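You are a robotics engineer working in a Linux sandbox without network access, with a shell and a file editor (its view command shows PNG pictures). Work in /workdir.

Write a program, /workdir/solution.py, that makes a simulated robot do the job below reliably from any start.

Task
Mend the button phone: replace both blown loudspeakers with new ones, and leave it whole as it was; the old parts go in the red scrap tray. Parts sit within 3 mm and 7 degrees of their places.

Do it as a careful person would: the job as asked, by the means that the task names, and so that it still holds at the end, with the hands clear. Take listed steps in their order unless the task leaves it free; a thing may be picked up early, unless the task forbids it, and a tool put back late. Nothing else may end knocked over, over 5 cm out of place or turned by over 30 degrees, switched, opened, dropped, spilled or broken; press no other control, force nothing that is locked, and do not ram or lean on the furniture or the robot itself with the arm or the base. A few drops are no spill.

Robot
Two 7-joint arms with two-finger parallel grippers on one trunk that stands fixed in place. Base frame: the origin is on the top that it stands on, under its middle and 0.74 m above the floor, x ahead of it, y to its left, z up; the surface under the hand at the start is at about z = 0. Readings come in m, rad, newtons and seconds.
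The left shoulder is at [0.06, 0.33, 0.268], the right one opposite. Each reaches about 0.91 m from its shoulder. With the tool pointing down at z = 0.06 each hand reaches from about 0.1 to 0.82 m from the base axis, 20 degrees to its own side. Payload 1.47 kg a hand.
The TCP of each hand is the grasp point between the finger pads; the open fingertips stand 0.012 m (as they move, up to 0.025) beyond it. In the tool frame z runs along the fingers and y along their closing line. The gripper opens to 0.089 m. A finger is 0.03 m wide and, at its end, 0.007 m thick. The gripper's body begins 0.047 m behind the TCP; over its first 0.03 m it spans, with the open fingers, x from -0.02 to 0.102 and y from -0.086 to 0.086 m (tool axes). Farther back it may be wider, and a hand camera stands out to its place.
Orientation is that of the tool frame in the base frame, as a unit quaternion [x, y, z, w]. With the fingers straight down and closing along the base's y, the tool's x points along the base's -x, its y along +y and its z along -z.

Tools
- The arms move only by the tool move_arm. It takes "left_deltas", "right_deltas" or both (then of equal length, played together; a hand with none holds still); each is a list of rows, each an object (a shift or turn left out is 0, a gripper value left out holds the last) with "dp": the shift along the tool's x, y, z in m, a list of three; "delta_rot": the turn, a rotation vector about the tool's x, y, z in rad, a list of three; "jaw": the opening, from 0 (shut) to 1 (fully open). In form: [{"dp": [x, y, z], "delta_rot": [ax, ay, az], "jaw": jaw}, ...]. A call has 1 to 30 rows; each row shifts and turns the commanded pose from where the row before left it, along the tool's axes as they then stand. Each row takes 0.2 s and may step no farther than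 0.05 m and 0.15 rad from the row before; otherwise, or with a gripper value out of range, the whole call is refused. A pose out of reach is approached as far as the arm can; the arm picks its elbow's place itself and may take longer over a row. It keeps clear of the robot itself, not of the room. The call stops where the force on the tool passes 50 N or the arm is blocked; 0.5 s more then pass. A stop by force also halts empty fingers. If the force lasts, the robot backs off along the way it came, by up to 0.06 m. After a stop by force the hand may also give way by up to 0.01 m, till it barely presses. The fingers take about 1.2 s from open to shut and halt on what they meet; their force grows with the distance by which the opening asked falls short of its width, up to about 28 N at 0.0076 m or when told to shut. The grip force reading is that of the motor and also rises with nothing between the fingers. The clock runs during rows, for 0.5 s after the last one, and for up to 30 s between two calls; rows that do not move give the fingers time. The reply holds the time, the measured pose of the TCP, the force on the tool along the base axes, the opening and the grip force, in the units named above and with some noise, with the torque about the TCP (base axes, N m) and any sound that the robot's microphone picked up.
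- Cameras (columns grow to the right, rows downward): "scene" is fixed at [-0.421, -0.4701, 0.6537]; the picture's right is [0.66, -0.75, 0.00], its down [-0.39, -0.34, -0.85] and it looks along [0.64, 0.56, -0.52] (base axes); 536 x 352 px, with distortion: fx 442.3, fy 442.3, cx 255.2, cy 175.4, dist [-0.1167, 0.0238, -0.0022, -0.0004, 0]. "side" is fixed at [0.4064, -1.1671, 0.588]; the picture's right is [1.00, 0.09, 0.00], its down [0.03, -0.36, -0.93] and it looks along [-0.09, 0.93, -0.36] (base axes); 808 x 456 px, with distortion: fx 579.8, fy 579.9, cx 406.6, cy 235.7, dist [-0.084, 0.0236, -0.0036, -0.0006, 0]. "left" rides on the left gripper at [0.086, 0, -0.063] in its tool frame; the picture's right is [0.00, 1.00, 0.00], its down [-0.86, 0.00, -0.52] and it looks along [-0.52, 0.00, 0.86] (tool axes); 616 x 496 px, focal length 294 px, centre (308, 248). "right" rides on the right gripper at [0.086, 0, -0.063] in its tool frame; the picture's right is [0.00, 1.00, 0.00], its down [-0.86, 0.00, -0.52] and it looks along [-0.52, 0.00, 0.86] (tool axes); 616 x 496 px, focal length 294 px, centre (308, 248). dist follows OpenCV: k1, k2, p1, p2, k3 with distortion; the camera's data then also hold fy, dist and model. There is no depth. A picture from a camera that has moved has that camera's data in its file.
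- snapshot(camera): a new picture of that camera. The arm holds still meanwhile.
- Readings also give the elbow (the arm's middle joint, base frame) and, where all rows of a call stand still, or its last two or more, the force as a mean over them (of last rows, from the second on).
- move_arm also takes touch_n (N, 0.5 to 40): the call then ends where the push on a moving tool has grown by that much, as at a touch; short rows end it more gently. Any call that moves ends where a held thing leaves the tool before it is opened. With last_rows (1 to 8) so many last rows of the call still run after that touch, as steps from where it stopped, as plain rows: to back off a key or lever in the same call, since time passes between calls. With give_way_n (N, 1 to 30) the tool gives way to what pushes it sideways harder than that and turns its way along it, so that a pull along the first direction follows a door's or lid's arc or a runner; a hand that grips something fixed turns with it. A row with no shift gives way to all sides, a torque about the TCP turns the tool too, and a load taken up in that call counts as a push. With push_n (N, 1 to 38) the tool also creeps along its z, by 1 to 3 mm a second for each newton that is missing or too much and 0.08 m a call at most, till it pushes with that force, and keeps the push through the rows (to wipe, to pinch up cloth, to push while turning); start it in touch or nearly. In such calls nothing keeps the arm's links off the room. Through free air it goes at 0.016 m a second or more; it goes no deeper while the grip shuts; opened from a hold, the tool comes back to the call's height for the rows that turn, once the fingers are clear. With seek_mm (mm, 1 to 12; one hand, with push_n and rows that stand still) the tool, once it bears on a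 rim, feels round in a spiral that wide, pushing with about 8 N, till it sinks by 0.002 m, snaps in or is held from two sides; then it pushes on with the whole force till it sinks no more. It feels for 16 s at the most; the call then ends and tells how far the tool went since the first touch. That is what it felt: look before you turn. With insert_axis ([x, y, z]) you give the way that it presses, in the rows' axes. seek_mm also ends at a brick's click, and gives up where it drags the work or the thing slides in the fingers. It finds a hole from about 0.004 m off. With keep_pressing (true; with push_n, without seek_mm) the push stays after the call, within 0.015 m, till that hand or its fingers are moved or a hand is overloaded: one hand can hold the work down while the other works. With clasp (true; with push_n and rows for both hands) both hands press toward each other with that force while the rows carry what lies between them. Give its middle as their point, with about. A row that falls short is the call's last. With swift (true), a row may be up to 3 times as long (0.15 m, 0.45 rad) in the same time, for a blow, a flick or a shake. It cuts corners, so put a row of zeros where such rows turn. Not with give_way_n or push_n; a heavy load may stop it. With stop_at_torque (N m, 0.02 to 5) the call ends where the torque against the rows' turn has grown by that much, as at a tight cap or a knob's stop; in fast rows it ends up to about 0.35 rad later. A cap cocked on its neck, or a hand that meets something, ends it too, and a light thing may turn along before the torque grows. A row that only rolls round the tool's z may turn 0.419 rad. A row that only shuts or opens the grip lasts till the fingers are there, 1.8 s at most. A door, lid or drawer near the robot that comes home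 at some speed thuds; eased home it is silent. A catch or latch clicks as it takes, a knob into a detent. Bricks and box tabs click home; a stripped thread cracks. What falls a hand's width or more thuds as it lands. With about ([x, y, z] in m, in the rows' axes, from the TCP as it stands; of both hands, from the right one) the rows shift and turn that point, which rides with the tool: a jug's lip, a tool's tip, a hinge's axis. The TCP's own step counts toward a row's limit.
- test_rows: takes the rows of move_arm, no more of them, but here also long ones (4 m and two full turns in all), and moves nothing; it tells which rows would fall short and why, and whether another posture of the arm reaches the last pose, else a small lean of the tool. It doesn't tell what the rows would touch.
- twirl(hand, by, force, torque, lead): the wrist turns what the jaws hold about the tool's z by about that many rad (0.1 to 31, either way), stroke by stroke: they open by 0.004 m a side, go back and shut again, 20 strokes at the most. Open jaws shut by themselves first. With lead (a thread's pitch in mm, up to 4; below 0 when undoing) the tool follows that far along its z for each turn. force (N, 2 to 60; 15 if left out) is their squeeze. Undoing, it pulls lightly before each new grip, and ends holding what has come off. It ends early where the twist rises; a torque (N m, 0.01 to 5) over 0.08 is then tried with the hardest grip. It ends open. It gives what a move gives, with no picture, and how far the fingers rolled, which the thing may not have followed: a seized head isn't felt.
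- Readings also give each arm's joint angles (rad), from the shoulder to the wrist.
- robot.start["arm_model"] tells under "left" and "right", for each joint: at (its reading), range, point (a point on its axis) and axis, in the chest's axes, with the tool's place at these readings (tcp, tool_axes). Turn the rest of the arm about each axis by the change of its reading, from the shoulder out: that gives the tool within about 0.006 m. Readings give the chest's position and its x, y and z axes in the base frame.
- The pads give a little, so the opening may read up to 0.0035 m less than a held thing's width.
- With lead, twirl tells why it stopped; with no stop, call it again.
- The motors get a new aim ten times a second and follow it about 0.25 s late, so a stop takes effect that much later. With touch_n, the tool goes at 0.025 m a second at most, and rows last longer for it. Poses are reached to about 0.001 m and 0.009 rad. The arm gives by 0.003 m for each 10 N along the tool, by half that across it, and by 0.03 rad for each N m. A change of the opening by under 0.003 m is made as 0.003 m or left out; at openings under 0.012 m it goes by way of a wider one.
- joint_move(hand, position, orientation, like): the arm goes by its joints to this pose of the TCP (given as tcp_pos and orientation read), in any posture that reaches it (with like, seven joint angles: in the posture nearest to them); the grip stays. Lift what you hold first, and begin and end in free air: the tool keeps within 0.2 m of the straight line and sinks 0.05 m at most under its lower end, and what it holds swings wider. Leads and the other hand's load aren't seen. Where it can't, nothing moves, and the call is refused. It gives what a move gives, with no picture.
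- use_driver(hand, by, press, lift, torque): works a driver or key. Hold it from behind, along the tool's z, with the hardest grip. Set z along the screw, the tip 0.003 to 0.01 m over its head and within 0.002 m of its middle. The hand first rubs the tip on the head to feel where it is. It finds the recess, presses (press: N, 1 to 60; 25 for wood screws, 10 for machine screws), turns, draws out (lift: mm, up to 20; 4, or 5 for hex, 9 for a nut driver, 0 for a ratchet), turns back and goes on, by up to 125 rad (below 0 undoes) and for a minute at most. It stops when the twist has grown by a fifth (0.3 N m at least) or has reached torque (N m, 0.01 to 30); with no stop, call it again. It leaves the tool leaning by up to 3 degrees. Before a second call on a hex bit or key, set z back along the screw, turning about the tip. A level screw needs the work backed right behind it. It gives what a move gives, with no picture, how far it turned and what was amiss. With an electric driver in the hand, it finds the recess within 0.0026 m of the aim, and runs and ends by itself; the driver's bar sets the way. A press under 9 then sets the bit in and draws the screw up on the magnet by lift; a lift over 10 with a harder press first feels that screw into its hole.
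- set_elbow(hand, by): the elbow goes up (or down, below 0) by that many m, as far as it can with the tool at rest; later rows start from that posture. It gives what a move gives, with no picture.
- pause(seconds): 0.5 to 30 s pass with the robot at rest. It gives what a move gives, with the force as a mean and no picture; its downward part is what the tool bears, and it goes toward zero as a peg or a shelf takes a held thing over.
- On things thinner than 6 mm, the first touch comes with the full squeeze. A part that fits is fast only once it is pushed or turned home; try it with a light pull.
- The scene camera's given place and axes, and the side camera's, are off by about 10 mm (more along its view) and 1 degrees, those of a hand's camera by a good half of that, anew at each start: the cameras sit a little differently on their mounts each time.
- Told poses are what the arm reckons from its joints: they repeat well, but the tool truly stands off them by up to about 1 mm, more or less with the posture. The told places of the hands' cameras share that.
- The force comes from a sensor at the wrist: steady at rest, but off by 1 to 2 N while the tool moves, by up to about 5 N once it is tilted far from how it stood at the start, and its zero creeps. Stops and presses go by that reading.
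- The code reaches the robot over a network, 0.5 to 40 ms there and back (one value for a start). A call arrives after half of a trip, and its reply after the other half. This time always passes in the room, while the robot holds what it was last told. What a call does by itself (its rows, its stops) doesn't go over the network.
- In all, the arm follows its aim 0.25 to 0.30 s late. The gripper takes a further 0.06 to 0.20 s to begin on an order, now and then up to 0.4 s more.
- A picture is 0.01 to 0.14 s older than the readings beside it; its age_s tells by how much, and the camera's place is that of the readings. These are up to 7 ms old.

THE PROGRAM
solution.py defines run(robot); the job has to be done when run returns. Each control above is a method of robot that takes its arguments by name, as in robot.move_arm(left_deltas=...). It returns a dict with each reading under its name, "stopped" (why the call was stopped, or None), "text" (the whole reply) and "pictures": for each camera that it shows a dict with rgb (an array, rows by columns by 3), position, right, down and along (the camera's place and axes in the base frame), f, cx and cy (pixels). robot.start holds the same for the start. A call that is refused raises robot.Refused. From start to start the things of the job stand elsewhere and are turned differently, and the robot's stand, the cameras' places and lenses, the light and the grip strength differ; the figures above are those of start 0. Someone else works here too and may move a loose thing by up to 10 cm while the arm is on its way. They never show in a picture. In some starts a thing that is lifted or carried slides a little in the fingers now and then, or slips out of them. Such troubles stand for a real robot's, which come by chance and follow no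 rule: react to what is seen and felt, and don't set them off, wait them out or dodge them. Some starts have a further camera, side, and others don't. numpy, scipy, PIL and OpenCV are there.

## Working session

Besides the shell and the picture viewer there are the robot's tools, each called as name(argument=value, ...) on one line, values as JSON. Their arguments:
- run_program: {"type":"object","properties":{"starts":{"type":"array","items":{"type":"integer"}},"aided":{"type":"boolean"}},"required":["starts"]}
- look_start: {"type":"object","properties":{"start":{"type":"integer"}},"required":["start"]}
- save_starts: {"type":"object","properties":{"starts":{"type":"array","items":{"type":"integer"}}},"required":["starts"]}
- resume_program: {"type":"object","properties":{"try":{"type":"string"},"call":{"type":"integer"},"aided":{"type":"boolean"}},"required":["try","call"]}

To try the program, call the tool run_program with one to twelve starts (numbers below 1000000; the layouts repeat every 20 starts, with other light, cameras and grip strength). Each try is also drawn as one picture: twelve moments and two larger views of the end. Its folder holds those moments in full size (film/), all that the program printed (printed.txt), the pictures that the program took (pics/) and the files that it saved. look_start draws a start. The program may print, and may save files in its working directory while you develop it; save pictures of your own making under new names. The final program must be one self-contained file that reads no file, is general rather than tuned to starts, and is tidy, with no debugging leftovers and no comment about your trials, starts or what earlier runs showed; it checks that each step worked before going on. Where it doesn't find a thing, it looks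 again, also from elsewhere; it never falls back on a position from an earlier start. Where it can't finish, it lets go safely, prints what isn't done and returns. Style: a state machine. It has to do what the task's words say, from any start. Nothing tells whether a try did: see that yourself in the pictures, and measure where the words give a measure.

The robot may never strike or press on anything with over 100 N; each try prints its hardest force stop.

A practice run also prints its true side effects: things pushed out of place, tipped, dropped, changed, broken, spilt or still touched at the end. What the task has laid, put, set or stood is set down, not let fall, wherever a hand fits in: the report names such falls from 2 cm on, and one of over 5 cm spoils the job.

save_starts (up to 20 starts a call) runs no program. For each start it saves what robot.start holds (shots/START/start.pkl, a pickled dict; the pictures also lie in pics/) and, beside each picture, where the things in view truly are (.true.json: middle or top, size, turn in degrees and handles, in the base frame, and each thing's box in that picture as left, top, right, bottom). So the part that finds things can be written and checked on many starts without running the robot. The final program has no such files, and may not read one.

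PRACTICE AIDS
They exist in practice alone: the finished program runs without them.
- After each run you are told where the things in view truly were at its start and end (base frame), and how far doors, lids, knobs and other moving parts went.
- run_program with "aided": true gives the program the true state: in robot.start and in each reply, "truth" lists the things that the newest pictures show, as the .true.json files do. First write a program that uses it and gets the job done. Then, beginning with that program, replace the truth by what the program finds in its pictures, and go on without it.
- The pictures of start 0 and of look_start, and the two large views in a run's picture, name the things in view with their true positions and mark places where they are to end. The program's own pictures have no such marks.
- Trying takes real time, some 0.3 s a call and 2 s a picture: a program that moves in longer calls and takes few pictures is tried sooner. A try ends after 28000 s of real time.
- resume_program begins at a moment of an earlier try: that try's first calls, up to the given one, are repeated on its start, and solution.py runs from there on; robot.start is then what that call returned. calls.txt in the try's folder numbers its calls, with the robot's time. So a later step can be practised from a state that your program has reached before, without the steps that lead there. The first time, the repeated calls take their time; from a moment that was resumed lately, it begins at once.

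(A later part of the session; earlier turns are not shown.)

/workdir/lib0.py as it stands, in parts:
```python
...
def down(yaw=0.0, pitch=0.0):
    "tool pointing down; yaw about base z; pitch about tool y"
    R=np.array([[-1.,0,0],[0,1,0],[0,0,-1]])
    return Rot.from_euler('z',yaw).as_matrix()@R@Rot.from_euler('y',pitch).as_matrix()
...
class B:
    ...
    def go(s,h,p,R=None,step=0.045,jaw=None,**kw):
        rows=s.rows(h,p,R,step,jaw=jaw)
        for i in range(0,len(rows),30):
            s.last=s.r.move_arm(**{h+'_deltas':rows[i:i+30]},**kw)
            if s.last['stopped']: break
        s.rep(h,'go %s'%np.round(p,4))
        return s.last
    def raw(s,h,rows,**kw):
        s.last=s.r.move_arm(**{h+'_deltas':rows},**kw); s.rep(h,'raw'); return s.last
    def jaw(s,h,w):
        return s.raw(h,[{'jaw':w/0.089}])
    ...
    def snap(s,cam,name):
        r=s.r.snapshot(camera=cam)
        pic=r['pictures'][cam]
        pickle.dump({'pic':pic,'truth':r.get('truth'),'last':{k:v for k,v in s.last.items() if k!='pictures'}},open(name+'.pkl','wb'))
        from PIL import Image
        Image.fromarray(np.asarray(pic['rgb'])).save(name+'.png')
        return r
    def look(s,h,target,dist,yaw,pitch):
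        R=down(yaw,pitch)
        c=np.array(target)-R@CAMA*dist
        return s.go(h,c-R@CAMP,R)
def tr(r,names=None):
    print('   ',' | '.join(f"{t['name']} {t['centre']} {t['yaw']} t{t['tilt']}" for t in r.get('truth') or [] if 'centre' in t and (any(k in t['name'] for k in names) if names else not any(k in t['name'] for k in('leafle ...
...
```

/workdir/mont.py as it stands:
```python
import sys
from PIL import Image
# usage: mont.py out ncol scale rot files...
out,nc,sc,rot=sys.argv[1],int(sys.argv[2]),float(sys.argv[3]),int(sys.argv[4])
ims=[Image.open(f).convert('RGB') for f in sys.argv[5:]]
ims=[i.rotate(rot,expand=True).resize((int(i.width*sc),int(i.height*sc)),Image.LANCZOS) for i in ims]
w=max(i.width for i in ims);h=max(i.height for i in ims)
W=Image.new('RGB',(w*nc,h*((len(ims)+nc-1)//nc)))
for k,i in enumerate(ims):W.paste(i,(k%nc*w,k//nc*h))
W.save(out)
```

View /workdir/tmp/a.png

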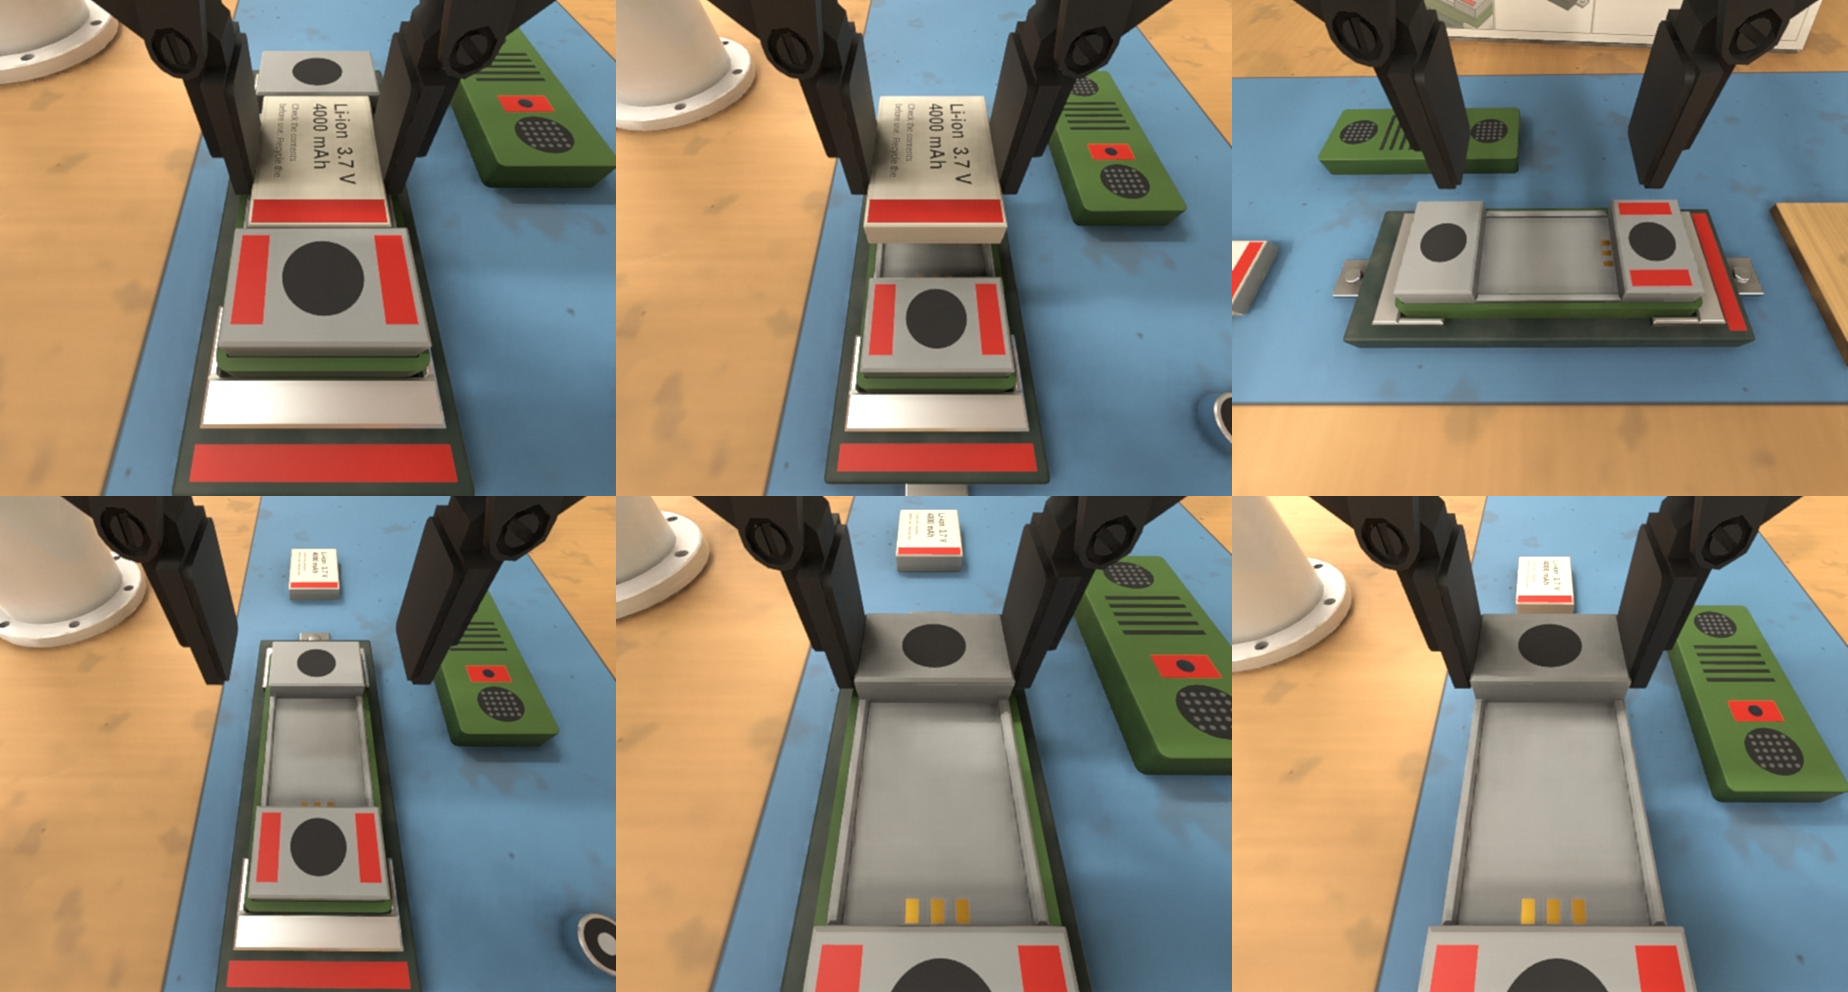

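```bash
cd /workdir; cat > e5.py <<'E'
def run(robot):
    b=B(robot); h='left'
    R=down(np.pi/2)
    b.go(h,[0.47,0.28,0.09],R)
    b.go(h,[0.47,0.28,0.04],R)
    b.go(h,[0.47,0.28,0.01],R,step=0.001,touch_n=3)
    b.jaw(h,0.065)
    b.go(h,[0.47,0.28,0.1],R)
    b.look(h,[0.275,0.16,0.04],0.15,0,0); b.snap('left','ph0')
    b.look(h,[0.275,0.16,0.03],0.17,0,-0.4); b.snap('left','ph1')
    b.go(h,[0.275,0.111,0.09],R,jaw=0.034/0.089); r=b.snap('left','ph3')
    print([t for t in r['truth'] if 'blown' in t['name']])
    b.go(h,[0.275,0.111,0.0575],R)
    b.go(h,[0.275,0.111,0.0575],R)
    b.raw(h,[{'jaw':0.0}])
    b.snap(h,'g2')
    for i in range(4):
        b.raw(h,[{'dp':[0,0,-0.001]}]*2)
    b.go(h,[0.275,0.111,0.09],R)
    r=b.snap(h,'g3'); tr(r,['blown'])
    b.go(h,[0.275,-0.2,0.09],R); b.snap(h,'t0')
    b.go(h,[0.275,-0.2,0.045],R)
    b.go(h,[0.275,-0.2,0.015],R,step=0.001,touch_n=3)
    b.jaw(h,0.034)
    b.go(h,[0.275,-0.2,0.1],R); tr(b.snap(h,'t1'),['blown'])
    b.go(h,[0.397,0.078,0.07],R); b.snap(h,'n0')
    b.go(h,[0.397,0.078,0.0295],R)
    b.go(h,[0.397,0.078,0.0295],R)
    b.raw(h,[{'jaw':0.0}])
    b.go(h,[0.397,0.078,0.09],R); b.snap(h,'n1')
    b.go(h,[0.275,0.111,0.09],R); tr(b.snap(h,'n2'),['new'])
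    b.go(h,[0.275,0.111,0.068],R)
    b.go(h,[0.275,0.111,0.068],R)
    for i in range(7):
        b.raw(h,[{'dp':[0,0,0.001]}]*2)
    tr(b.snap(h,'n3'),['new'])
E
cat lib0.py e5.py > solution.py
```

```text
(no output)
```

resume_program(try="005_start0", call=107, aided=true)

```text
start 0: the program ran to its end; ended at 198 s after 50 calls; force stops 0; side effects: fx speaker1 is still touched; picture: runs/006_start0/film.png
truly, at the start (base frame, m): new loudspeaker middle [0.077, -0.058, 0.005], turned 178.0 degrees; new loudspeaker middle [0.397, 0.078, 0.005], turned 174.0 degrees; button phone body middle [0.275, 0.16, 0.024], turned -90.0 degrees; green back cover middle [0.275, 0.16, 0.038], turned -90.0 degrees; red scrap tray top [0.275, -0.225, 0.004], turned -90.0 degrees; spares board middle [0.275, -0.06, 0.004], turned -90.0 degrees; button phone leaflet middle [0.638, 0.102, 0.133], turned -96.0 degrees; red scrap tray middle [0.275, -0.225, 0.013], turned -90.0 degrees
truly, at the end (base frame, m): new loudspeaker middle [0.077, -0.058, 0.005], turned 178.0 degrees; new loudspeaker middle [0.275, 0.111, 0.033], turned 174.0 degrees; thick phone battery middle [0.275, 0.361, 0.006], turned -90.0 degrees; button phone body middle [0.275, 0.16, 0.024], turned -90.0 degrees; grey inner cover middle [0.469, 0.23, 0.007], turned -91.0 degrees; green back cover middle [0.389, 0.251, 0.008], turned -90.0 degrees; blown loudspeaker middle [0.275, 0.209, 0.033], turned -90.0 degrees; blown loudspeaker middle [0.281, -0.146, 0.005], turned -90.0 degrees; red scrap tray top [0.275, -0.225, 0.004], turned -90.0 degrees; spares board middle [0.275, -0.06, 0.004], turned -90.0 degrees; red scrap tray middle [0.275, -0.225, 0.013], turned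 -90.0 degrees; button phone leaflet middle [0.638, 0.102, 0.133], turned -96.0 degrees
53.4 [0.275, 0.1105, 0.0618] F [-0.5, -0.4, 0.0] T [0.05, -0.08, -0.01] w 0.022 27.6
ra 154.3 [0.275, 0.1105, 0.0638] F [-0.4, -0.5, 0.1] T [0.07, -0.06, -0.01] w 0.022 28.2
ra 155.3 [0.275, 0.1106, 0.0657] F [-0.5, -0.3, -0.1] T [0.04, -0.05, -0.01] w 0.022 28.0
go 156.1 [0.2749, 0.1107, 0.09] F [-0.2, -0.5, 0.0] T [0.07, -0.04, -0.01] w 0.022 27.8
    blown loudspeaker [0.275, 0.209, 0.033] -90.0 t0 | blown loudspeaker [0.274, 0.111, 0.066] -91.0 t1
go 158.1 [0.275, -0.1465, 0.0888] F [-0.4, -0.4, -0.1] T [0.05, -0.06, -0.01] w 0.022 28.2
go 159.1 [0.2754, -0.1457, 0.0885] F [-0.3, -0.4, 0.1] T [0.05, -0.04, -0.02] w 0.022 28.0
go 179.8 [0.2756, -0.1472, 0.0875] F [-0.5, -0.4, 0.1] T [0.06, -0.06, -0.02] w 0.022 27.4
ra 180.9 [0.2756, -0.1472, 0.0875] F [-0.2, -0.3, 0.0] T [0.04, -0.02, -0.01] w 0.0336 0.1
go 181.7 [0.2755, -0.1472, 0.0875] F [-0.3, -0.3, 0.2] T [0.04, -0.02, -0.01] w 0.0336 0.1
    blown loudspeaker [0.281, -0.146, 0.005] -90.0 t0
go 183.7 [0.3981, 0.0784, 0.0704] F [-0.4, -0.7, 0.1] T [0.09, -0.06, -0.01] w 0.0336 0.1
go 184.7 [0.3971, 0.0784, 0.0298] F [-0.7, -0.5, 0.4] T [0.06, -0.08, 0.0] w 0.0336 0.3
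go 185.4 [0.3974, 0.0773, 0.0299] F [-0.4, -0.4, 0.2] T [0.05, -0.05, -0.02] w 0.0336 0.0
ra 186.8 [0.3972, 0.0774, 0.0297] F [-0.2, -0.4, 0.3] T [0.06, -0.04, -0.02] w 0.022 27.7
go 187.8 [0.3966, 0.0788, 0.0895] F [-0.4, -0.5, 0.0] T [0.06, -0.06, -0.01] w 0.022 28.1
go 189.2 [0.2743, 0.11, 0.0894] F [-0.5, -0.7, 0.3] T [0.09, -0.06, -0.01] w 0.022 27.6
    new loudspeaker [0.077, -0.058, 0.005] 178.0 t0 | new loudspeaker [0.274, 0.111, 0.065] 174.0 t1
go 190.2 [0.2759, 0.1107, 0.0686] F [-0.4, -0.5, 0.2] T [0.07, -0.05, -0.01] w 0.022 28.1
go 190.9 [0.2739, 0.1112, 0.0676] F [-0.3, -0.5, 0.3] T [0.07, -0.04, 0.0] w 0.022 28.0
ra 191.9 [0.2743, 0.1109, 0.0653] F [-0.4, -0.5, 0.3] T [0.07, -0.05, -0.01] w 0.022 28.0
ra 192.9 [0.2741, 0.111, 0.0644] F [-0.4, -0.5, 0.2] T [0.07, -0.05, -0.01] w 0.022 27.8
ra 193.8 [0.2745, 0.1109, 0.062] F [-0.4, -0.5, 0.2] T [0.07, -0.05, -0.01] w 0.022 27.8
ra 194.8 [0.2745, 0.1109, 0.06] F [-0.1, -0.5, 0.3] T [0.07, -0.03, -0.02] w 0.022 28.0
ra 195.8 [0.2747, 0.1107, 0.0582] F [0.1, -0.3, 1.2] T [0.1, -0.04, -0.02] w 0.022 27.1
ra 196.8 [0.2747, 0.1106, 0.0581] F [-1.5, 1.0, 6.1] T [0.14, 0.0, -0.01] w 0.022 28.3
ra 197.8 [0.2749, 0.1104, 0.0581] F [-3.2, 2.9, 12.1] T [0.18, 0.0, -0.02] w 0.022 27.7
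    new loudspeaker [0.077, -0.058, 0.005] 178.0 t0 | new loudspeaker [0.275, 0.111, 0.033] 174.0 t0
```

```bash
cd /workdir; d=$(ls -d runs/* | tail -1); head -20 $d/printed.txt; tail -3 $d/calls.txt; cd $d; python3 ../../mont.py ../../tmp/a.png 3 1.0 180 ph0.png ph1.png ph3.png g3.png t0.png t1.png n0.png n2.png n3.png
```

```text
go 133.6 [0.4712, 0.2799, 0.0894] F [-0.3, -0.5, 0.1] T [0.08, -0.04, 0.0] w 0.0512 27.6
go 134.6 [0.4695, 0.2798, 0.0389] F [-0.3, -0.3, 0.1] T [0.05, -0.03, 0.0] w 0.0512 27.8
go 137.9 [0.4698, 0.28, 0.0283] F [-0.4, -0.4, 0.4] T [0.08, -0.05, 0.01] w 0.0512 26.7 stopped in row 14 (left hand): the force on the tool changed by as much as was asked; the commanded pose now l
ra 139.1 [0.4699, 0.28, 0.0282] F [-0.3, -0.4, 0.3] T [0.06, -0.04, 0.0] w 0.0652 0.0
go 140.0 [0.469, 0.2801, 0.0996] F [-0.7, -0.6, 0.5] T [0.09, -0.08, 0.0] w 0.0652 0.0
go 143.2 [0.2832, 0.1598, 0.106] F [-0.2, -0.3, 0.1] T [0.05, -0.03, 0.0] w 0.0652 0.0
go 144.8 [0.2417, 0.1603, 0.1049] F [-0.2, -0.8, 0.0] T [0.08, 0.0, 0.03] w 0.0652 0.1
go 148.1 [0.2751, 0.1108, 0.0898] F [-0.3, -0.4, 0.2] T [0.06, -0.04, -0.01] w 0.0344 0.0
[{'name': 'blown loudspeaker', 'centre': [0.275, 0.209, 0.033], 'size': [0.022, 0.022, 0.01], 'yaw': -90.0, 'tilt': 0, 'foot_top_z': [0.028, 0.038]}, {'name': 'blown loudspeaker', 'centre': [0.275, 0.111, 0.033], 'size': [0.022, 0.022, 0.01], 'yaw': -90.0, 'tilt': 0, 'foot_top_z': [0.028, 0.038]}]
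go 149.1 [0.275, 0.1116, 0.0575] F [-0.8, -0.5, -0.1] T [0.09, -0.12, 0.01] w 0.0344 0.0
go 149.9 [0.2749, 0.1107, 0.0576] F [-0.3, -0.2, 0.0] T [0.03, -0.05, 0.0] w 0.0344 0.1
ra 151.2 [0.2749, 0.1107, 0.0576] F [-0.4, -0.3, 0.3] T [0.03, -0.05, -0.01] w 0.022 27.7
ra 152.4 [0.2751, 0.1101, 0.0596] F [-0.4, -0.4, 0.0] T [0.05, -0.05, -0.01] w 0.022 28.5
ra 153.4 [0.275, 0.1105, 0.0618] F [-0.5, -0.4, 0.0] T [0.05, -0.08, -0.01] w 0.022 27.6
ra 154.3 [0.275, 0.1105, 0.0638] F [-0.4, -0.5, 0.1] T [0.07, -0.06, -0.01] w 0.022 28.2
ra 155.3 [0.275, 0.1106, 0.0657] F [-0.5, -0.3, -0.1] T [0.04, -0.05, -0.01] w 0.022 28.0
go 156.1 [0.2749, 0.1107, 0.09] F [-0.2, -0.5, 0.0] T [0.07, -0.04, -0.01] w 0.022 27.8
    blown loudspeaker [0.275, 0.209, 0.033] -90.0 t0 | blown loudspeaker [0.274, 0.111, 0.066] -91.0 t1
go 158.1 [0.275, -0.1465, 0.0888] F [-0.4, -0.4, -0.1] T [0.05, -0.06, -0.01] w 0.022 28.2
go 159.1 [0.2754, -0.1457, 0.0885] F [-0.3, -0.4, 0.1] T [0.05, -0.04, -0.02] w 0.022 28.0
155 196.8 s move_arm
156 197.8 s move_arm
157 197.8 s snapshot
```

View /workdir/tmp/a.png

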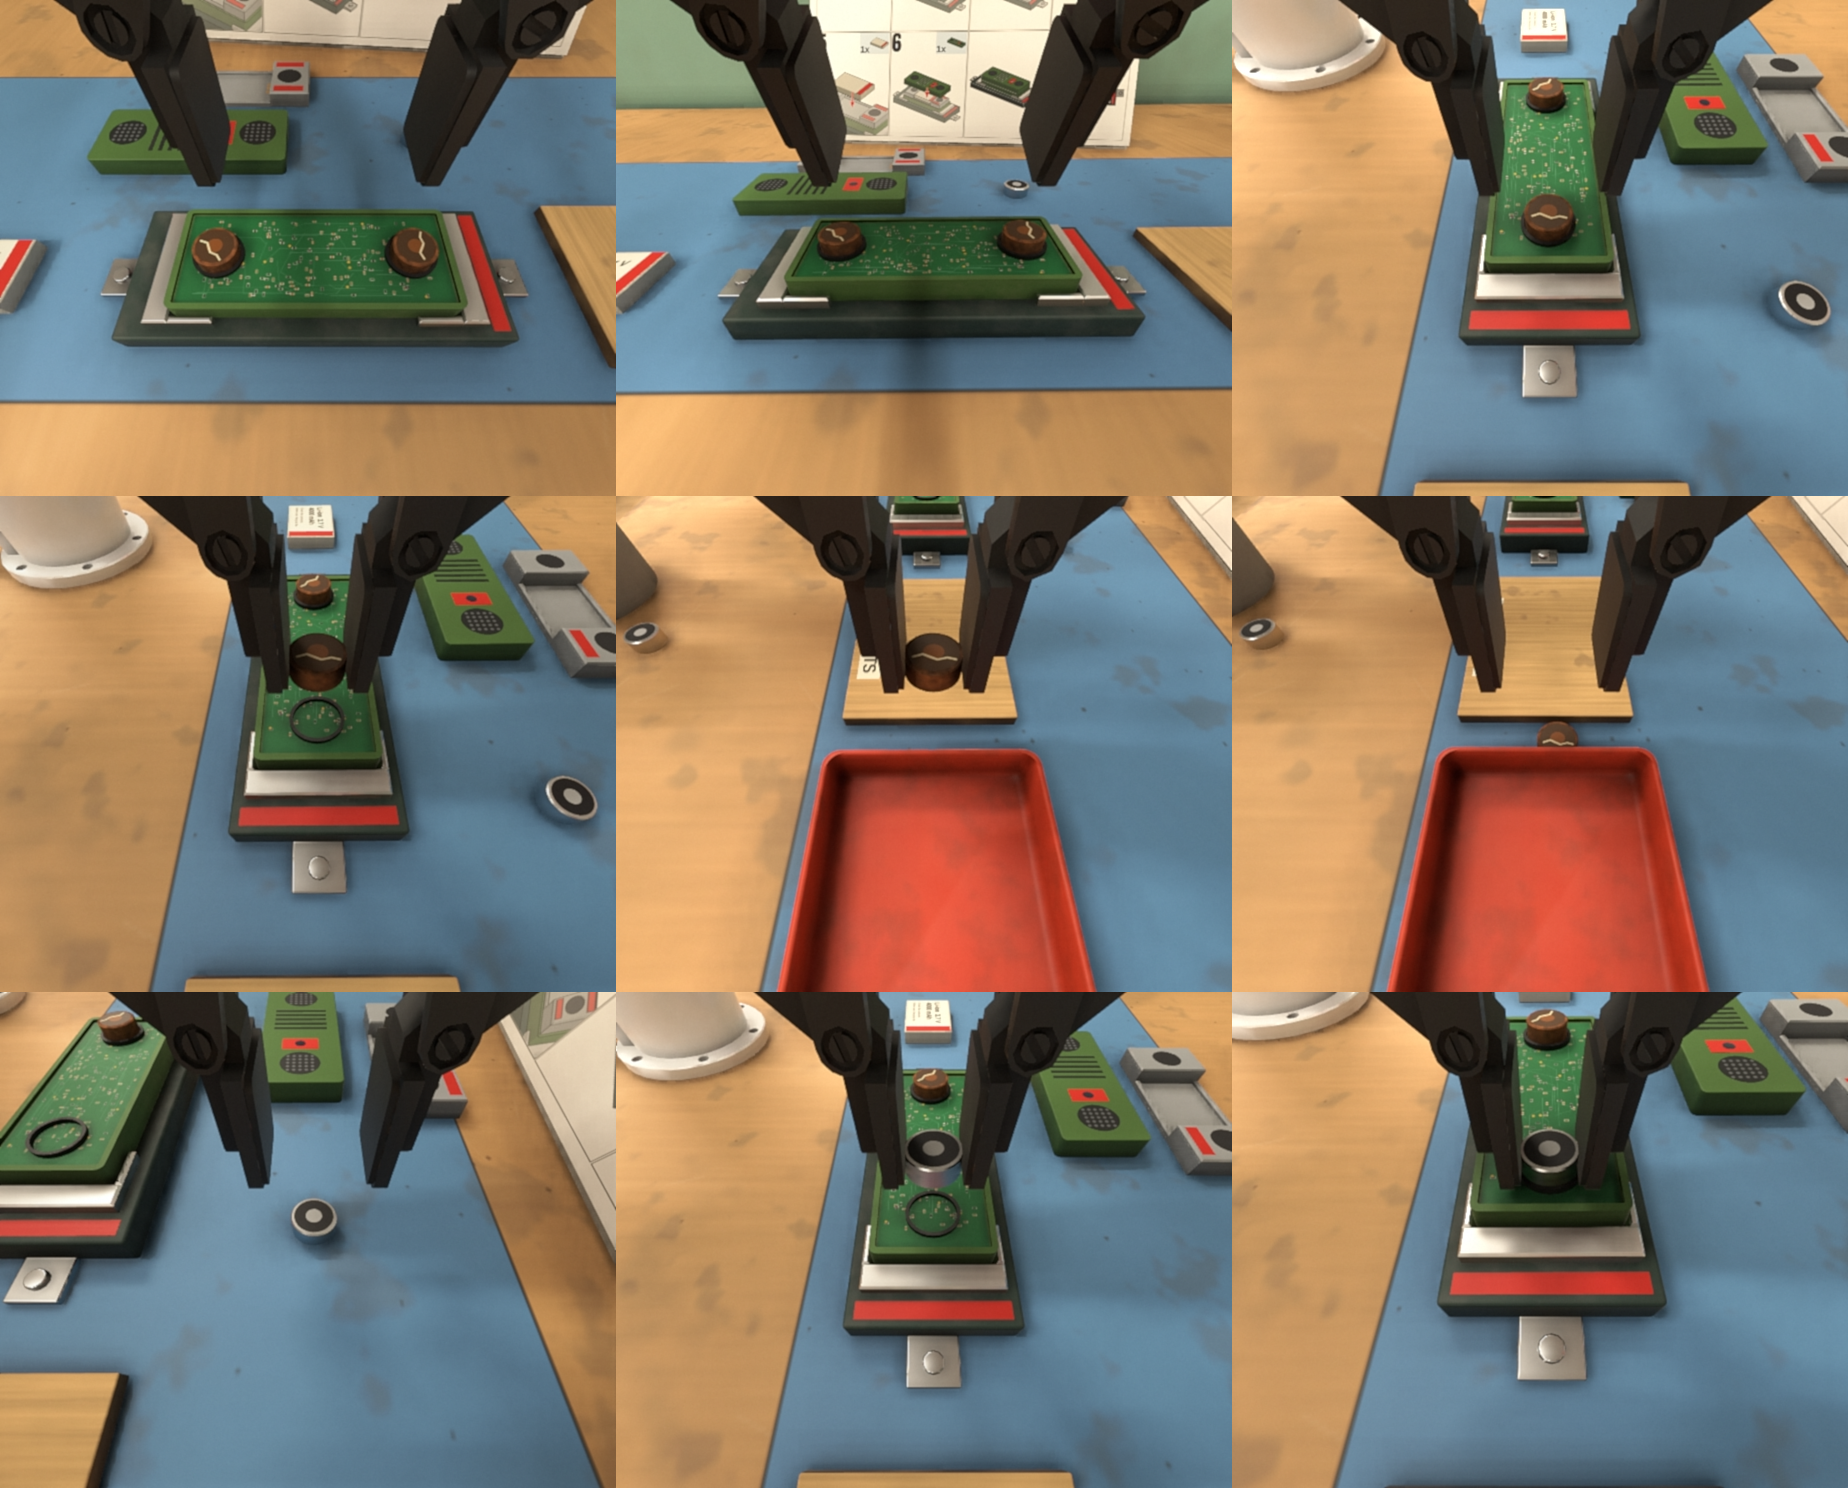

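```bash
cd /workdir; cat >> lib0.py <<'E'
class C(B):
    "tracks the commanded pose"
    def __init__(s,robot):
        B.__init__(s,robot); s.c={h:B.pose(s,h) for h in('left','right')}; s.quiet=False
    def pose(s,h): return s.c[h]
    def meas(s,h): return B.pose(s,h)
    def go(s,h,p,R=None,step=0.045,jaw=None,**kw):
        if R is None:R=s.c[h][1]
        p0=s.c[h][0]; p=np.array(p,float)
        rows=s.rows(h,p,R,step,jaw=jaw)
        for i in range(0,len(rows),30):
            s.last=s.r.move_arm(**{h+'_deltas':rows[i:i+30]},**kw)
            if s.last['stopped']: break
        if s.last['stopped']:
            d=(p-p0)/np.linalg.norm(p-p0); p=p0+d*((s.meas(h)[0]-p0)@d)
        s.c[h]=(p,R)
        if not s.quiet: s.rep(h,'go')
        return s.last
    def err(s,h):
        p,R=s.meas(h)
        return np.round((p-s.c[h][0])*1000,1),np.round(Rot.from_matrix(R@s.c[h][1].T).as_rotvec()*1000,0)
E
cat > e6.py <<'E'
def run(robot):
    b=C(robot); h='left'; R=down(np.pi/2); b.quiet=True
    print(robot.test_rows(left_deltas=b.rows(h,[0.275,-0.2,0.09],R,step=0.06,rstep=0.2))['text'])
    b.go(h,[0.275,0.16,0.1],R)
    r=robot.test_rows(left_deltas=b.rows(h,[0.275,-0.2,0.09],R)); print(r)
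    b.go('right',[0.25,-0.45,0.3],down())
    r=robot.test_rows(left_deltas=b.rows(h,[0.275,-0.2,0.09],R)); print(r['text'])
    r=robot.test_rows(left_deltas=b.rows(h,[0.5,-0.4,0.09],R)); print(r['text'])
    r=robot.test_rows(left_deltas=b.rows(h,[0.077,-0.058,0.03],R)); print(r['text'])
    for rep in range(2):
        b.go(h,[0.275,0.16,0.1],R); print('top',*b.err(h))
        for z in np.arange(0.09,0.0799,-0.002):
            b.go(h,[0.275,0.16,z],R); print('z',*b.err(h),b.last['left_joint angles'])
    for k in range(4):
        b.go(h,[0.275,0.16,0.08],R); print('same',*b.err(h))
    for k in range(8):
        b.go(h,[0.275+0.0002*(k+1),0.16,0.08],R); print('x+0.2',*b.err(h))
    for k in range(8):
        e=b.meas(h)[0]-np.array([0.27,0.165,0.08])
        b.go(h,b.c[h][0]-e*(1 if k==0 else 0.6),R); print('servo',np.round((b.meas(h)[0]-np.array([0.27,0.165,0.08]))*1000,1),b.err(h)[1])
E
cat lib0.py e6.py > solution.py
```

```text
(no output)
```

run_program(starts=[0])

```text
start 0: the program ran to its end; ended at 33 s after 41 calls; force stops 0; side effects: none; picture: runs/007_start0/film.png
truly, at the start (base frame, m): new loudspeaker middle [0.077, -0.058, 0.005], turned 178.0 degrees; new loudspeaker middle [0.397, 0.078, 0.005], turned 174.0 degrees; button phone body middle [0.275, 0.16, 0.024], turned -90.0 degrees; green back cover middle [0.275, 0.16, 0.038], turned -90.0 degrees; red scrap tray top [0.275, -0.225, 0.004], turned -90.0 degrees; spares board middle [0.275, -0.06, 0.004], turned -90.0 degrees; button phone leaflet middle [0.638, 0.102, 0.133], turned -96.0 degrees; red scrap tray middle [0.275, -0.225, 0.013], turned -90.0 degrees
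truly, at the end (base frame, m): new loudspeaker middle [0.077, -0.058, 0.005], turned 178.0 degrees; new loudspeaker middle [0.397, 0.078, 0.005], turned 174.0 degrees; button phone body middle [0.275, 0.16, 0.024], turned -90.0 degrees; green back cover middle [0.275, 0.16, 0.038], turned -90.0 degrees; red scrap tray top [0.275, -0.225, 0.004], turned -90.0 degrees; spares board middle [0.275, -0.06, 0.004], turned -90.0 degrees; button phone leaflet middle [0.638, 0.102, 0.133], turned -96.0 degrees; red scrap tray middle [0.275, -0.225, 0.013], turned -90.0 degrees
; it does with the tool turned by [0.0, -0.262, 0.0] rad about the base axes)', 'left hand would fall short': 'row 4, 5, 6, 7, 8, 9 (row 4: the arm would meet the other arm; short by 0.005 m and 0.0 rad; no clear posture reaches the last pose from here; it does with the tool turned by [0.0, -0.262, 0.0] rad about the base axes)', 'pictures': {}}
every row is in reach
left hand would fall short: row 11, 12, 13, 14 (row 11: the arm is stretched; short by 0.006 m and 0.0 rad; no clear posture reaches the last pose from here)
left hand would fall short: row 6, 7 (row 6: the arm would meet the robot's body; short by 0.009 m and 0.0 rad; no clear posture reaches the last pose from here)
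top [-0.4  0.1  0.1] [-0. -6.  0.]
z [0.2 0.  0.8] [ 1. -4.  0.] [1.011, -0.469, -0.391, 2.899, -0.278, 0.696, -0.698]
z [ 0.3 -0.4  0.4] [-0. -6.  0.] [1.011, -0.461, -0.393, 2.901, -0.278, 0.686, -0.7]
z [-0.4  0.6  0.1] [ 1. -4.  0.] [1.009, -0.456, -0.394, 2.906, -0.279, 0.677, -0.7]
z [ 0.1  0.4 -0.3] [ 1. -4.  0.] [1.011, -0.445, -0.396, 2.908, -0.279, 0.665, -0.7]
z [0.  0.4 0.7] [ 1. -4.  0.] [1.011, -0.442, -0.396, 2.909, -0.279, 0.66, -0.702]
z [-0.1  0.2  0.4] [ 1. -4.  0.] [1.011, -0.431, -0.398, 2.909, -0.279, 0.649, -0.702]
top [-0.1  0.5  0.8] [-0. -6. -3.]
z [0.3 0.  0.4] [ 1. -4.  0.] [1.005, -0.466, -0.387, 2.899, -0.274, 0.695, -0.702]
z [0.4 0.1 0.3] [-0. -6.  0.] [1.005, -0.461, -0.389, 2.902, -0.276, 0.684, -0.703]
z [0.  0.2 0.1] [ 1. -4.  0.] [1.005, -0.452, -0.389, 2.904, -0.276, 0.675, -0.703]
z [0.2 0.3 0. ] [ 1. -4.  0.] [1.005, -0.445, -0.391, 2.906, -0.276, 0.665, -0.703]
z [ 0.1  0.4 -0.2] [ 1. -4.  0.] [1.007, -0.436, -0.393, 2.909, -0.276, 0.654, -0.703]
z [0.  0.4 0.7] [ 1. -4.  0.] [1.005, -0.433, -0.393, 2.911, -0.276, 0.649, -0.705]
same [0.  0.3 0.8] [-0. -6.  0.]
same [0.  0.3 0.8] [-0. -6.  0.]
same [0.  0.3 0.8] [-0. -6.  0.]
same [0.  0.3 0.8] [-0. -6.  0.]
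x+0.2 [-0.2  0.3  0.8] [-0. -6.  0.]
x+0.2 [-0.4  0.3  0.8] [-0. -6.  0.]
x+0.2 [ 0.3 -0.4 -0.3] [-0. -6.  0.]
x+0.2 [ 0.1 -0.3 -0.3] [-0. -6.  0.]
x+0.2 [-0.1 -0.3 -0.3] [-0. -6.  0.]
x+0.2 [ 0.2  0.4 -0.5] [-0. -6.  0.]
x+0.2 [-0.1  0.4 -0.5] [-0. -6.  0.]
x+0.2 [-0.3  0.4 -0.5] [-0. -6.  0.]
servo [ 0.8 -0.7  0.9] [-0. -8.  0.]
servo [-0.6  0.2  0.4] [ 3. -6.  0.]
servo [-0.5  0.1  0.5] [-0. -6.  0.]
servo [ 1.2 -0.1 -0.4] [-0. -6.  0.]
servo [-0.4  0.1 -0.5] [ 3. -6. -3.]
servo [-0.4  0.2  0.6] [-0. -6.  0.]
servo [-0.1  0.1 -0.2] [-0. -6.  0.]
servo [-0.1  0.1 -0.2] [-0. -6.  0.]
```

```bash
cd /workdir; d=$(ls -d runs/* | tail -1); cut -c1-700 $d/printed.txt | head -40
```

```text
left hand would fall short: row 5, 6, 7, 8, 9 (row 5: the arm would meet the other arm; short by 0.038 m and 0.122 rad; no clear posture reaches the last pose from here; it does with the tool turned by [0.0, -0.262, 0.0] rad about the base axes)
{'stopped': None, 'text': 'left hand would fall short: row 4, 5, 6, 7, 8, 9 (row 4: the arm would meet the other arm; short by 0.005 m and 0.0 rad; no clear posture reaches the last pose from here; it does with the tool turned by [0.0, -0.262, 0.0] rad about the base axes)', 'left hand would fall short': 'row 4, 5, 6, 7, 8, 9 (row 4: the arm would meet the other arm; short by 0.005 m and 0.0 rad; no clear posture reaches the last pose from here; it does with the tool turned by [0.0, -0.262, 0.0] rad about the base axes)', 'pictures': {}}
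every row is in reach
left hand would fall short: row 11, 12, 13, 14 (row 11: the arm is stretched; short by 0.006 m and 0.0 rad; no clear posture reaches the last pose from here)
left hand would fall short: row 6, 7 (row 6: the arm would meet the robot's body; short by 0.009 m and 0.0 rad; no clear posture reaches the last pose from here)
top [-0.4  0.1  0.1] [-0. -6.  0.]
z [0.2 0.  0.8] [ 1. -4.  0.] [1.011, -0.469, -0.391, 2.899, -0.278, 0.696, -0.698]
z [ 0.3 -0.4  0.4] [-0. -6.  0.] [1.011, -0.461, -0.393, 2.901, -0.278, 0.686, -0.7]
z [-0.4  0.6  0.1] [ 1. -4.  0.] [1.009, -0.456, -0.394, 2.906, -0.279, 0.677, -0.7]
z [ 0.1  0.4 -0.3] [ 1. -4.  0.] [1.011, -0.445, -0.396, 2.908, -0.279, 0.665, -0.7]
z [0.  0.4 0.7] [ 1. -4.  0.] [1.011, -0.442, -0.396, 2.909, -0.279, 0.66, -0.702]
z [-0.1  0.2  0.4] [ 1. -4.  0.] [1.011, -0.431, -0.398, 2.909, -0.279, 0.649, -0.702]
top [-0.1  0.5  0.8] [-0. -6. -3.]
z [0.3 0.  0.4] [ 1. -4.  0.] [1.005, -0.466, -0.387, 2.899, -0.274, 0.695, -0.702]
z [0.4 0.1 0.3] [-0. -6.  0.] [1.005, -0.461, -0.389, 2.902, -0.276, 0.684, -0.703]
z [0.  0.2 0.1] [ 1. -4.  0.] [1.005, -0.452, -0.389, 2.904, -0.276, 0.675, -0.703]
z [0.2 0.3 0. ] [ 1. -4.  0.] [1.005, -0.445, -0.391, 2.906, -0.276, 0.665, -0.703]
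z [ 0.1  0.4 -0.2] [ 1. -4.  0.] [1.007, -0.436, -0.393, 2.909, -0.276, 0.654, -0.703]
z [0.  0.4 0.7] [ 1. -4.  0.] [1.005, -0.433, -0.393, 2.911, -0.276, 0.649, -0.705]
same [0.  0.3 0.8] [-0. -6.  0.]
same [0.  0.3 0.8] [-0. -6.  0.]
same [0.  0.3 0.8] [-0. -6.  0.]
same [0.  0.3 0.8] [-0. -6.  0.]
x+0.2 [-0.2  0.3  0.8] [-0. -6.  0.]
x+0.2 [-0.4  0.3  0.8] [-0. -6.  0.]
x+0.2 [ 0.3 -0.4 -0.3] [-0. -6.  0.]
x+0.2 [ 0.1 -0.3 -0.3] [-0. -6.  0.]
x+0.2 [-0.1 -0.3 -0.3] [-0. -6.  0.]
x+0.2 [ 0.2  0.4 -0.5] [-0. -6.  0.]
x+0.2 [-0.1  0.4 -0.5] [-0. -6.  0.]
x+0.2 [-0.3  0.4 -0.5] [-0. -6.  0.]
servo [ 0.8 -0.7  0.9] [-0. -8.  0.]
servo [-0.6  0.2  0.4] [ 3. -6.  0.]
servo [-0.5  0.1  0.5] [-0. -6.  0.]
servo [ 1.2 -0.1 -0.4] [-0. -6.  0.]
servo [-0.4  0.1 -0.5] [ 3. -6. -3.]
servo [-0.4  0.2  0.6] [-0. -6.  0.]
servo [-0.1  0.1 -0.2] [-0. -6.  0.]
servo [-0.1  0.1 -0.2] [-0. -6.  0.]
```

```bash
cd /workdir; cat > e7.py <<'E'
def probe(b,h,R,base,zhi,zlo,offs,names):
    for dx,dy in offs:
        p=np.array(base)+np.array([dx,dy])/1000
        b.go(h,[*p,zhi],R)
        b.go(h,[*p,zlo],R,step=0.001,touch_n=2.5)
        m=b.meas(h)[0]
        print('off',dx,dy,'at',np.round((m[:2]-base)*1000,1),'z',m[2],b.last[h+'_contact_force'],*[l[:20] for l in b.last['text'].split('\n') if l.startswith(('heard','stopped'))])
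        b.go(h,[*p,zhi],R)
        if 'heard' in b.last['text']: print('   up: pop')
def run(robot):
    h='left'; R=down(np.pi/2)
    robot.start=robot.move_arm(left_deltas=[{'dp':[0,0,-0.0045]}])
    b=C(robot); b.quiet=True
    b.go(h,[0.275,0.111,0.066],R)
    print('speaker')
    offs=[(0,0),(1,0),(2,0),(3,0),(-1,0),(-2,0),(-3,0),(0,1),(0,2),(0,3),(0,-1),(0,-2),(0,-3),(0,0)]
    probe(b,h,R,np.array([0.275,0.1107]),0.065,0.054,offs,['new'])
    b.go(h,[0.275,0.1107,0.0582],R); b.jaw(h,0.034)
    b.go(h,[0.275,0.111,0.09],R,jaw=0.065/0.089); tr(b.snap(h,'s0'),['new'])
    b.go(h,[0.4699,0.28,0.09],R); b.go(h,[0.4699,0.28,0.0282],R); b.raw(h,[{'jaw':0}])
    b.go(h,[0.4699,0.28,0.09],R); b.go(h,[0.275,0.21,0.09],R); tr(b.snap(h,'s1'),['inner']);print(b.meas(h)[0])
    print('inner')
    probe(b,h,R,np.array([0.275,0.21]),0.07,0.052,offs,['inner'])
    b.go(h,[0.275,0.21,0.058],R); b.quiet=False
    for z in np.arange(0.057,0.048,-0.001): b.go(h,[0.275,0.21,z],R)
    tr(b.snap(h,'s2'),['inner'])
    b.go(h,[0.275,0.21,0.056],R)
    b.jaw(h,0.065);b.go(h,[0.275,0.21,0.09],R);  tr(b.snap(h,'s3'),['inner'])
E
cat lib0.py e7.py > solution.py
```

```text
(no output)
```

resume_program(try="006_start0", call=156, aided=true)

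```text
start 0: the program ran to its end; ended at 340 s after 111 calls; force stops 0; side effects: none; picture: runs/008_start0/film.png
truly, at the start (base frame, m): new loudspeaker middle [0.077, -0.058, 0.005], turned 178.0 degrees; new loudspeaker middle [0.397, 0.078, 0.005], turned 174.0 degrees; button phone body middle [0.275, 0.16, 0.024], turned -90.0 degrees; green back cover middle [0.275, 0.16, 0.038], turned -90.0 degrees; red scrap tray top [0.275, -0.225, 0.004], turned -90.0 degrees; spares board middle [0.275, -0.06, 0.004], turned -90.0 degrees; button phone leaflet middle [0.638, 0.102, 0.133], turned -96.0 degrees; red scrap tray middle [0.275, -0.225, 0.013], turned -90.0 degrees
truly, at the end (base frame, m): new loudspeaker middle [0.077, -0.058, 0.005], turned 178.0 degrees; new loudspeaker middle [0.275, 0.111, 0.033], turned 173.0 degrees; thick phone battery middle [0.275, 0.361, 0.006], turned -90.0 degrees; button phone body middle [0.275, 0.16, 0.024], turned -90.0 degrees; grey inner cover middle [0.275, 0.16, 0.036], turned -90.0 degrees; green back cover middle [0.389, 0.251, 0.008], turned -90.0 degrees; blown loudspeaker middle [0.281, -0.146, 0.005], turned -90.0 degrees; red scrap tray top [0.275, -0.225, 0.004], turned -90.0 degrees; red scrap tray middle [0.275, -0.225, 0.013], turned -90.0 degrees; spares board middle [0.275, -0.06, 0.004], turned -90.0 degrees; button phone leaflet middle [0.638, 0.102, 0.133], turned -96.0 degrees
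753, 0.1109, 0.0583] F [-0.2, -0.7, 0.3] T [0.09, -0.03, -0.01] w 0.0344 0.0
    new loudspeaker [0.077, -0.058, 0.005] 178.0 t0 | new loudspeaker [0.275, 0.111, 0.033] 173.0 t0
ra 259.1 [0.4694, 0.2815, 0.0289] F [-0.4, -0.6, 0.4] T [0.09, -0.06, -0.01] w 0.0512 27.4
    grey inner cover [0.274, 0.158, 0.068] -90.0 t0
[0.2745 0.2104 0.0903]
inner
off 0 0 at [0.  1.5] z 0.0601 [1.5, 2.0, 0.0] stopped in row 13 (l
off 1 0 at [0.4 1.8] z 0.0594 [-0.1, 0.2, 0.0] stopped in row 13 (l
off 2 0 at [1.7 0.2] z 0.0597 [-0.5, -0.5, 0.6] stopped in row 15 (l
off 3 0 at [3.2 0. ] z 0.0594 [-0.1, -0.3, 1.0] stopped in row 15 (l
off -1 0 at [-1.1  0.4] z 0.0595 [-0.5, -0.1, 1.3] stopped in row 14 (l
off -2 0 at [-2.   0.1] z 0.0592 [-0.4, -0.6, 0.8] stopped in row 14 (l
off -3 0 at [-3.4 -0.1] z 0.0593 [-0.2, -0.6, 0.4] stopped in row 14 (l
off 0 1 at [0.2 2. ] z 0.0594 [0.4, 0.2, 0.0] stopped in row 13 (l
off 0 2 at [-0.1  2.1] z 0.0583 [0.0, -0.3, 1.3] stopped in row 16 (l
off 0 3 at [0.1 2.7] z 0.0583 [0.0, -1.7, 0.6] stopped in row 15 (l
off 0 -1 at [-0.3 -0.6] z 0.0593 [-0.5, -0.5, 0.1] stopped in row 15 (l
off 0 -2 at [-0.6 -1.9] z 0.066 [-0.7, -0.6, 1.4] stopped in row 8 (le
off 0 -3 at [ 0.2 -2.5] z 0.0661 [-0.5, -0.4, 0.7] stopped in row 6 (le
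off 0 0 at [-0.7  0.2] z 0.0591 [-0.4, -0.6, 0.7] stopped in row 15 (l
go 329.8 [0.2753, 0.2114, 0.0582] F [0.0, 5.3, 4.5] T [0.23, -0.04, 0.02] w 0.0512 26.7
go 330.6 [0.2756, 0.2114, 0.0581] F [-1.1, 6.3, 7.6] T [0.18, -0.02, -0.04] w 0.0512 27.6
go 331.3 [0.2757, 0.2114, 0.0578] F [-1.2, 5.4, 9.1] T [0.09, 0.03, -0.06] w 0.0512 26.7
go 332.1 [0.2758, 0.2115, 0.0573] F [-2.1, 6.5, 11.4] T [0.0, 0.04, -0.1] w 0.0512 27.3
go 332.9 [0.2754, 0.2118, 0.0571] F [-1.1, 8.9, 12.8] T [0.09, 0.04, -0.1] w 0.0512 27.5
go 333.7 [0.2754, 0.2117, 0.057] F [-2.2, 9.4, 16.0] T [0.15, 0.07, -0.08] w 0.0512 27.3
go 334.4 [0.2754, 0.2117, 0.057] F [-3.3, 10.0, 19.2] T [0.21, 0.1, -0.11] w 0.0512 27.1
go 335.2 [0.2755, 0.2117, 0.0569] F [-4.6, 10.4, 22.2] T [0.28, 0.09, -0.12] w 0.0512 27.2
go 336.0 [0.2755, 0.2116, 0.0569] F [-6.0, 10.8, 25.5] T [0.35, 0.11, -0.13] w 0.0512 27.2
    grey inner cover [0.275, 0.159, 0.036] -90.0 t1
go 337.0 [0.2752, 0.2118, 0.0572] F [-0.6, 3.4, 5.3] T [0.23, -0.06, -0.02] w 0.0512 27.5
ra 339.0 [0.2757, 0.2119, 0.0582] F [-0.3, -0.6, 0.1] T [0.1, -0.03, 0.0] w 0.0644 0.1
go 339.8 [0.2747, 0.21, 0.0901] F [-0.3, -0.7, 0.4] T [0.09, -0.06, 0.0] w 0.0644 0.2
    grey inner cover [0.275, 0.16, 0.036] -90.0 t0
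```

```bash
cd /workdir; d=$(ls -d runs/* | tail -1); cut -c1-200 $d/printed.txt | head -24; tail -2 $d/calls.txt
```

```text
speaker
off 0 0 at [0.3 0.3] z 0.0581 [0.0, -0.5, 0.7] stopped in row 10 (l
off 1 0 at [ 0.8 -0.1] z 0.06 [-0.7, -0.6, 0.4] stopped in row 8 (le
off 2 0 at [2.3 0.1] z 0.0608 [-0.3, -0.8, 0.5] stopped in row 7 (le
off 3 0 at [3.5 0.2] z 0.0608 [-0.5, -0.4, 0.7] stopped in row 7 (le
off -1 0 at [-0.5 -0.3] z 0.058 [0.1, -0.5, 0.8] stopped in row 11 (l
off -2 0 at [-1.8 -0.1] z 0.0608 [-0.3, -0.6, 0.4] stopped in row 7 (le
off -3 0 at [-2.9 -0.2] z 0.0608 [-0.2, -0.4, 0.6] stopped in row 7 (le
off 0 1 at [0.4 0.4] z 0.0598 [-0.3, -1.2, 0.5] stopped in row 9 (le
off 0 2 at [0.3 2. ] z 0.0608 [-0.4, -0.4, 0.5] stopped in row 7 (le
off 0 3 at [0.1 3. ] z 0.0607 [-0.1, -0.6, 0.5] stopped in row 7 (le
off 0 -1 at [-0.1 -1. ] z 0.0596 [-0.2, -0.4, 0.2] stopped in row 8 (le
off 0 -2 at [ 0.5 -1.4] z 0.0604 [-0.1, -0.2, 0.7] stopped in row 7 (le
off 0 -3 at [ 0.4 -3.2] z 0.0605 [-0.5, -0.3, 0.5] stopped in row 7 (le
off 0 0 at [ 0.3 -0.2] z 0.058 [-0.3, -0.6, 0.5] stopped in row 10 (l
ra 252.7 [0.2753, 0.1109, 0.0583] F [-0.2, -0.7, 0.3] T [0.09, -0.03, -0.01] w 0.0344 0.0
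    new loudspeaker [0.077, -0.058, 0.005] 178.0 t0 | new loudspeaker [0.275, 0.111, 0.033] 173.0 t0
ra 259.1 [0.4694, 0.2815, 0.0289] F [-0.4, -0.6, 0.4] T [0.09, -0.06, -0.01] w 0.0512 27.4
    grey inner cover [0.274, 0.158, 0.068] -90.0 t0
[0.2745 0.2104 0.0903]
inner
off 0 0 at [0.  1.5] z 0.0601 [1.5, 2.0, 0.0] stopped in row 13 (l
off 1 0 at [0.4 1.8] z 0.0594 [-0.1, 0.2, 0.0] stopped in row 13 (l
off 2 0 at [1.7 0.2] z 0.0597 [-0.5, -0.5, 0.6] stopped in row 15 (l
266 339.8 s move_arm
267 339.8 s snapshot
```

```bash
cd /workdir; cat > e8.py <<'E'
def probe(b,h,R,base,zhi,zlo,offs):
    for dx,dy in offs:
        p=np.array(base)+np.array([dx,dy])/1000
        b.go(h,[*p,zhi],R)
        b.go(h,[*p,zlo],R,step=0.001,touch_n=2.5)
        m=b.meas(h)[0]
        print('off',dx,dy,'at',np.round((m[:2]-base)*1000,1),'z',m[2],b.last[h+'_contact_force'],*[l[:20] for l in b.last['text'].split('\n') if l.startswith(('heard'))])
        b.go(h,[*p,zhi],R)
        if 'heard' in b.last['text']: print('   up: pop')
def run(robot):
    h='left'; R=down(np.pi/2)
    b=C(robot); b.quiet=True
    b.go(h,[0.275,0.16,0.09],R,jaw=0.03/0.089)
    b.go(h,[0.275,0.16,0.06],R); b.quiet=False
    for z in np.arange(0.058,0.046,-0.001):
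        b.go(h,[0.275,0.16,z],R)
        if 'heard' in b.last['text']: break
    b.quiet=True
    b.go(h,[0.275,0.16,0.09],R,jaw=0.06/0.089); tr(b.snap(h,'s0'),['inner'])
    offs=[(0,0),(1,0),(2,0),(3,0),(-1,0),(-2,0),(0,1),(0,2),(0,3),(0,-1),(0,-2),(0,0)]
    b.go(h,[0.2747,0.3604,0.09],R); b.go(h,[0.2747,0.3604,0.0278],R); b.raw(h,[{'jaw':0}])
    b.go(h,[0.2747,0.3604,0.09],R); b.go(h,[0.275,0.16,0.09],R); tr(b.snap(h,'s1'),['batt']);print(b.meas(h)[0])
    probe(b,h,R,np.array([0.275,0.1595]),0.074,0.054,offs)
    b.go(h,[0.275,0.1595,0.058],R);b.quiet=False
    for z in (0.056,0.054): b.go(h,[0.275,0.1595,z],R)
    b.go(h,[0.275,0.1595,0.058],R);b.quiet=True
    b.jaw(h,0.056);b.go(h,[0.275,0.16,0.09],R,jaw=0.075/0.089);  tr(b.snap(h,'s2'),['inner','batt'])
    b.go(h,[0.39,0.2506,0.09],R); b.go(h,[0.39,0.2506,0.0265],R); b.raw(h,[{'jaw':0}])
    b.go(h,[0.39,0.2506,0.09],R); b.go(h,[0.275,0.16,0.09],R); tr(b.snap(h,'s3'),['back']);print(b.meas(h)[0])
    probe(b,h,R,np.array([0.275,0.16]),0.074,0.052,offs)
    b.go(h,[0.275,0.16,0.06],R); b.quiet=False
    for z in np.arange(0.058,0.046,-0.001):
        b.go(h,[0.275,0.16,z],R)
        if 'heard' in b.last['text']: break
    b.go(h,[0.275,0.16,0.0565],R)
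    b.jaw(h,0.075);b.go(h,[0.275,0.16,0.09],R);  tr(b.snap(h,'s4'),['back'])
E
cat lib0.py e8.py > solution.py
```

```text
(no output)
```

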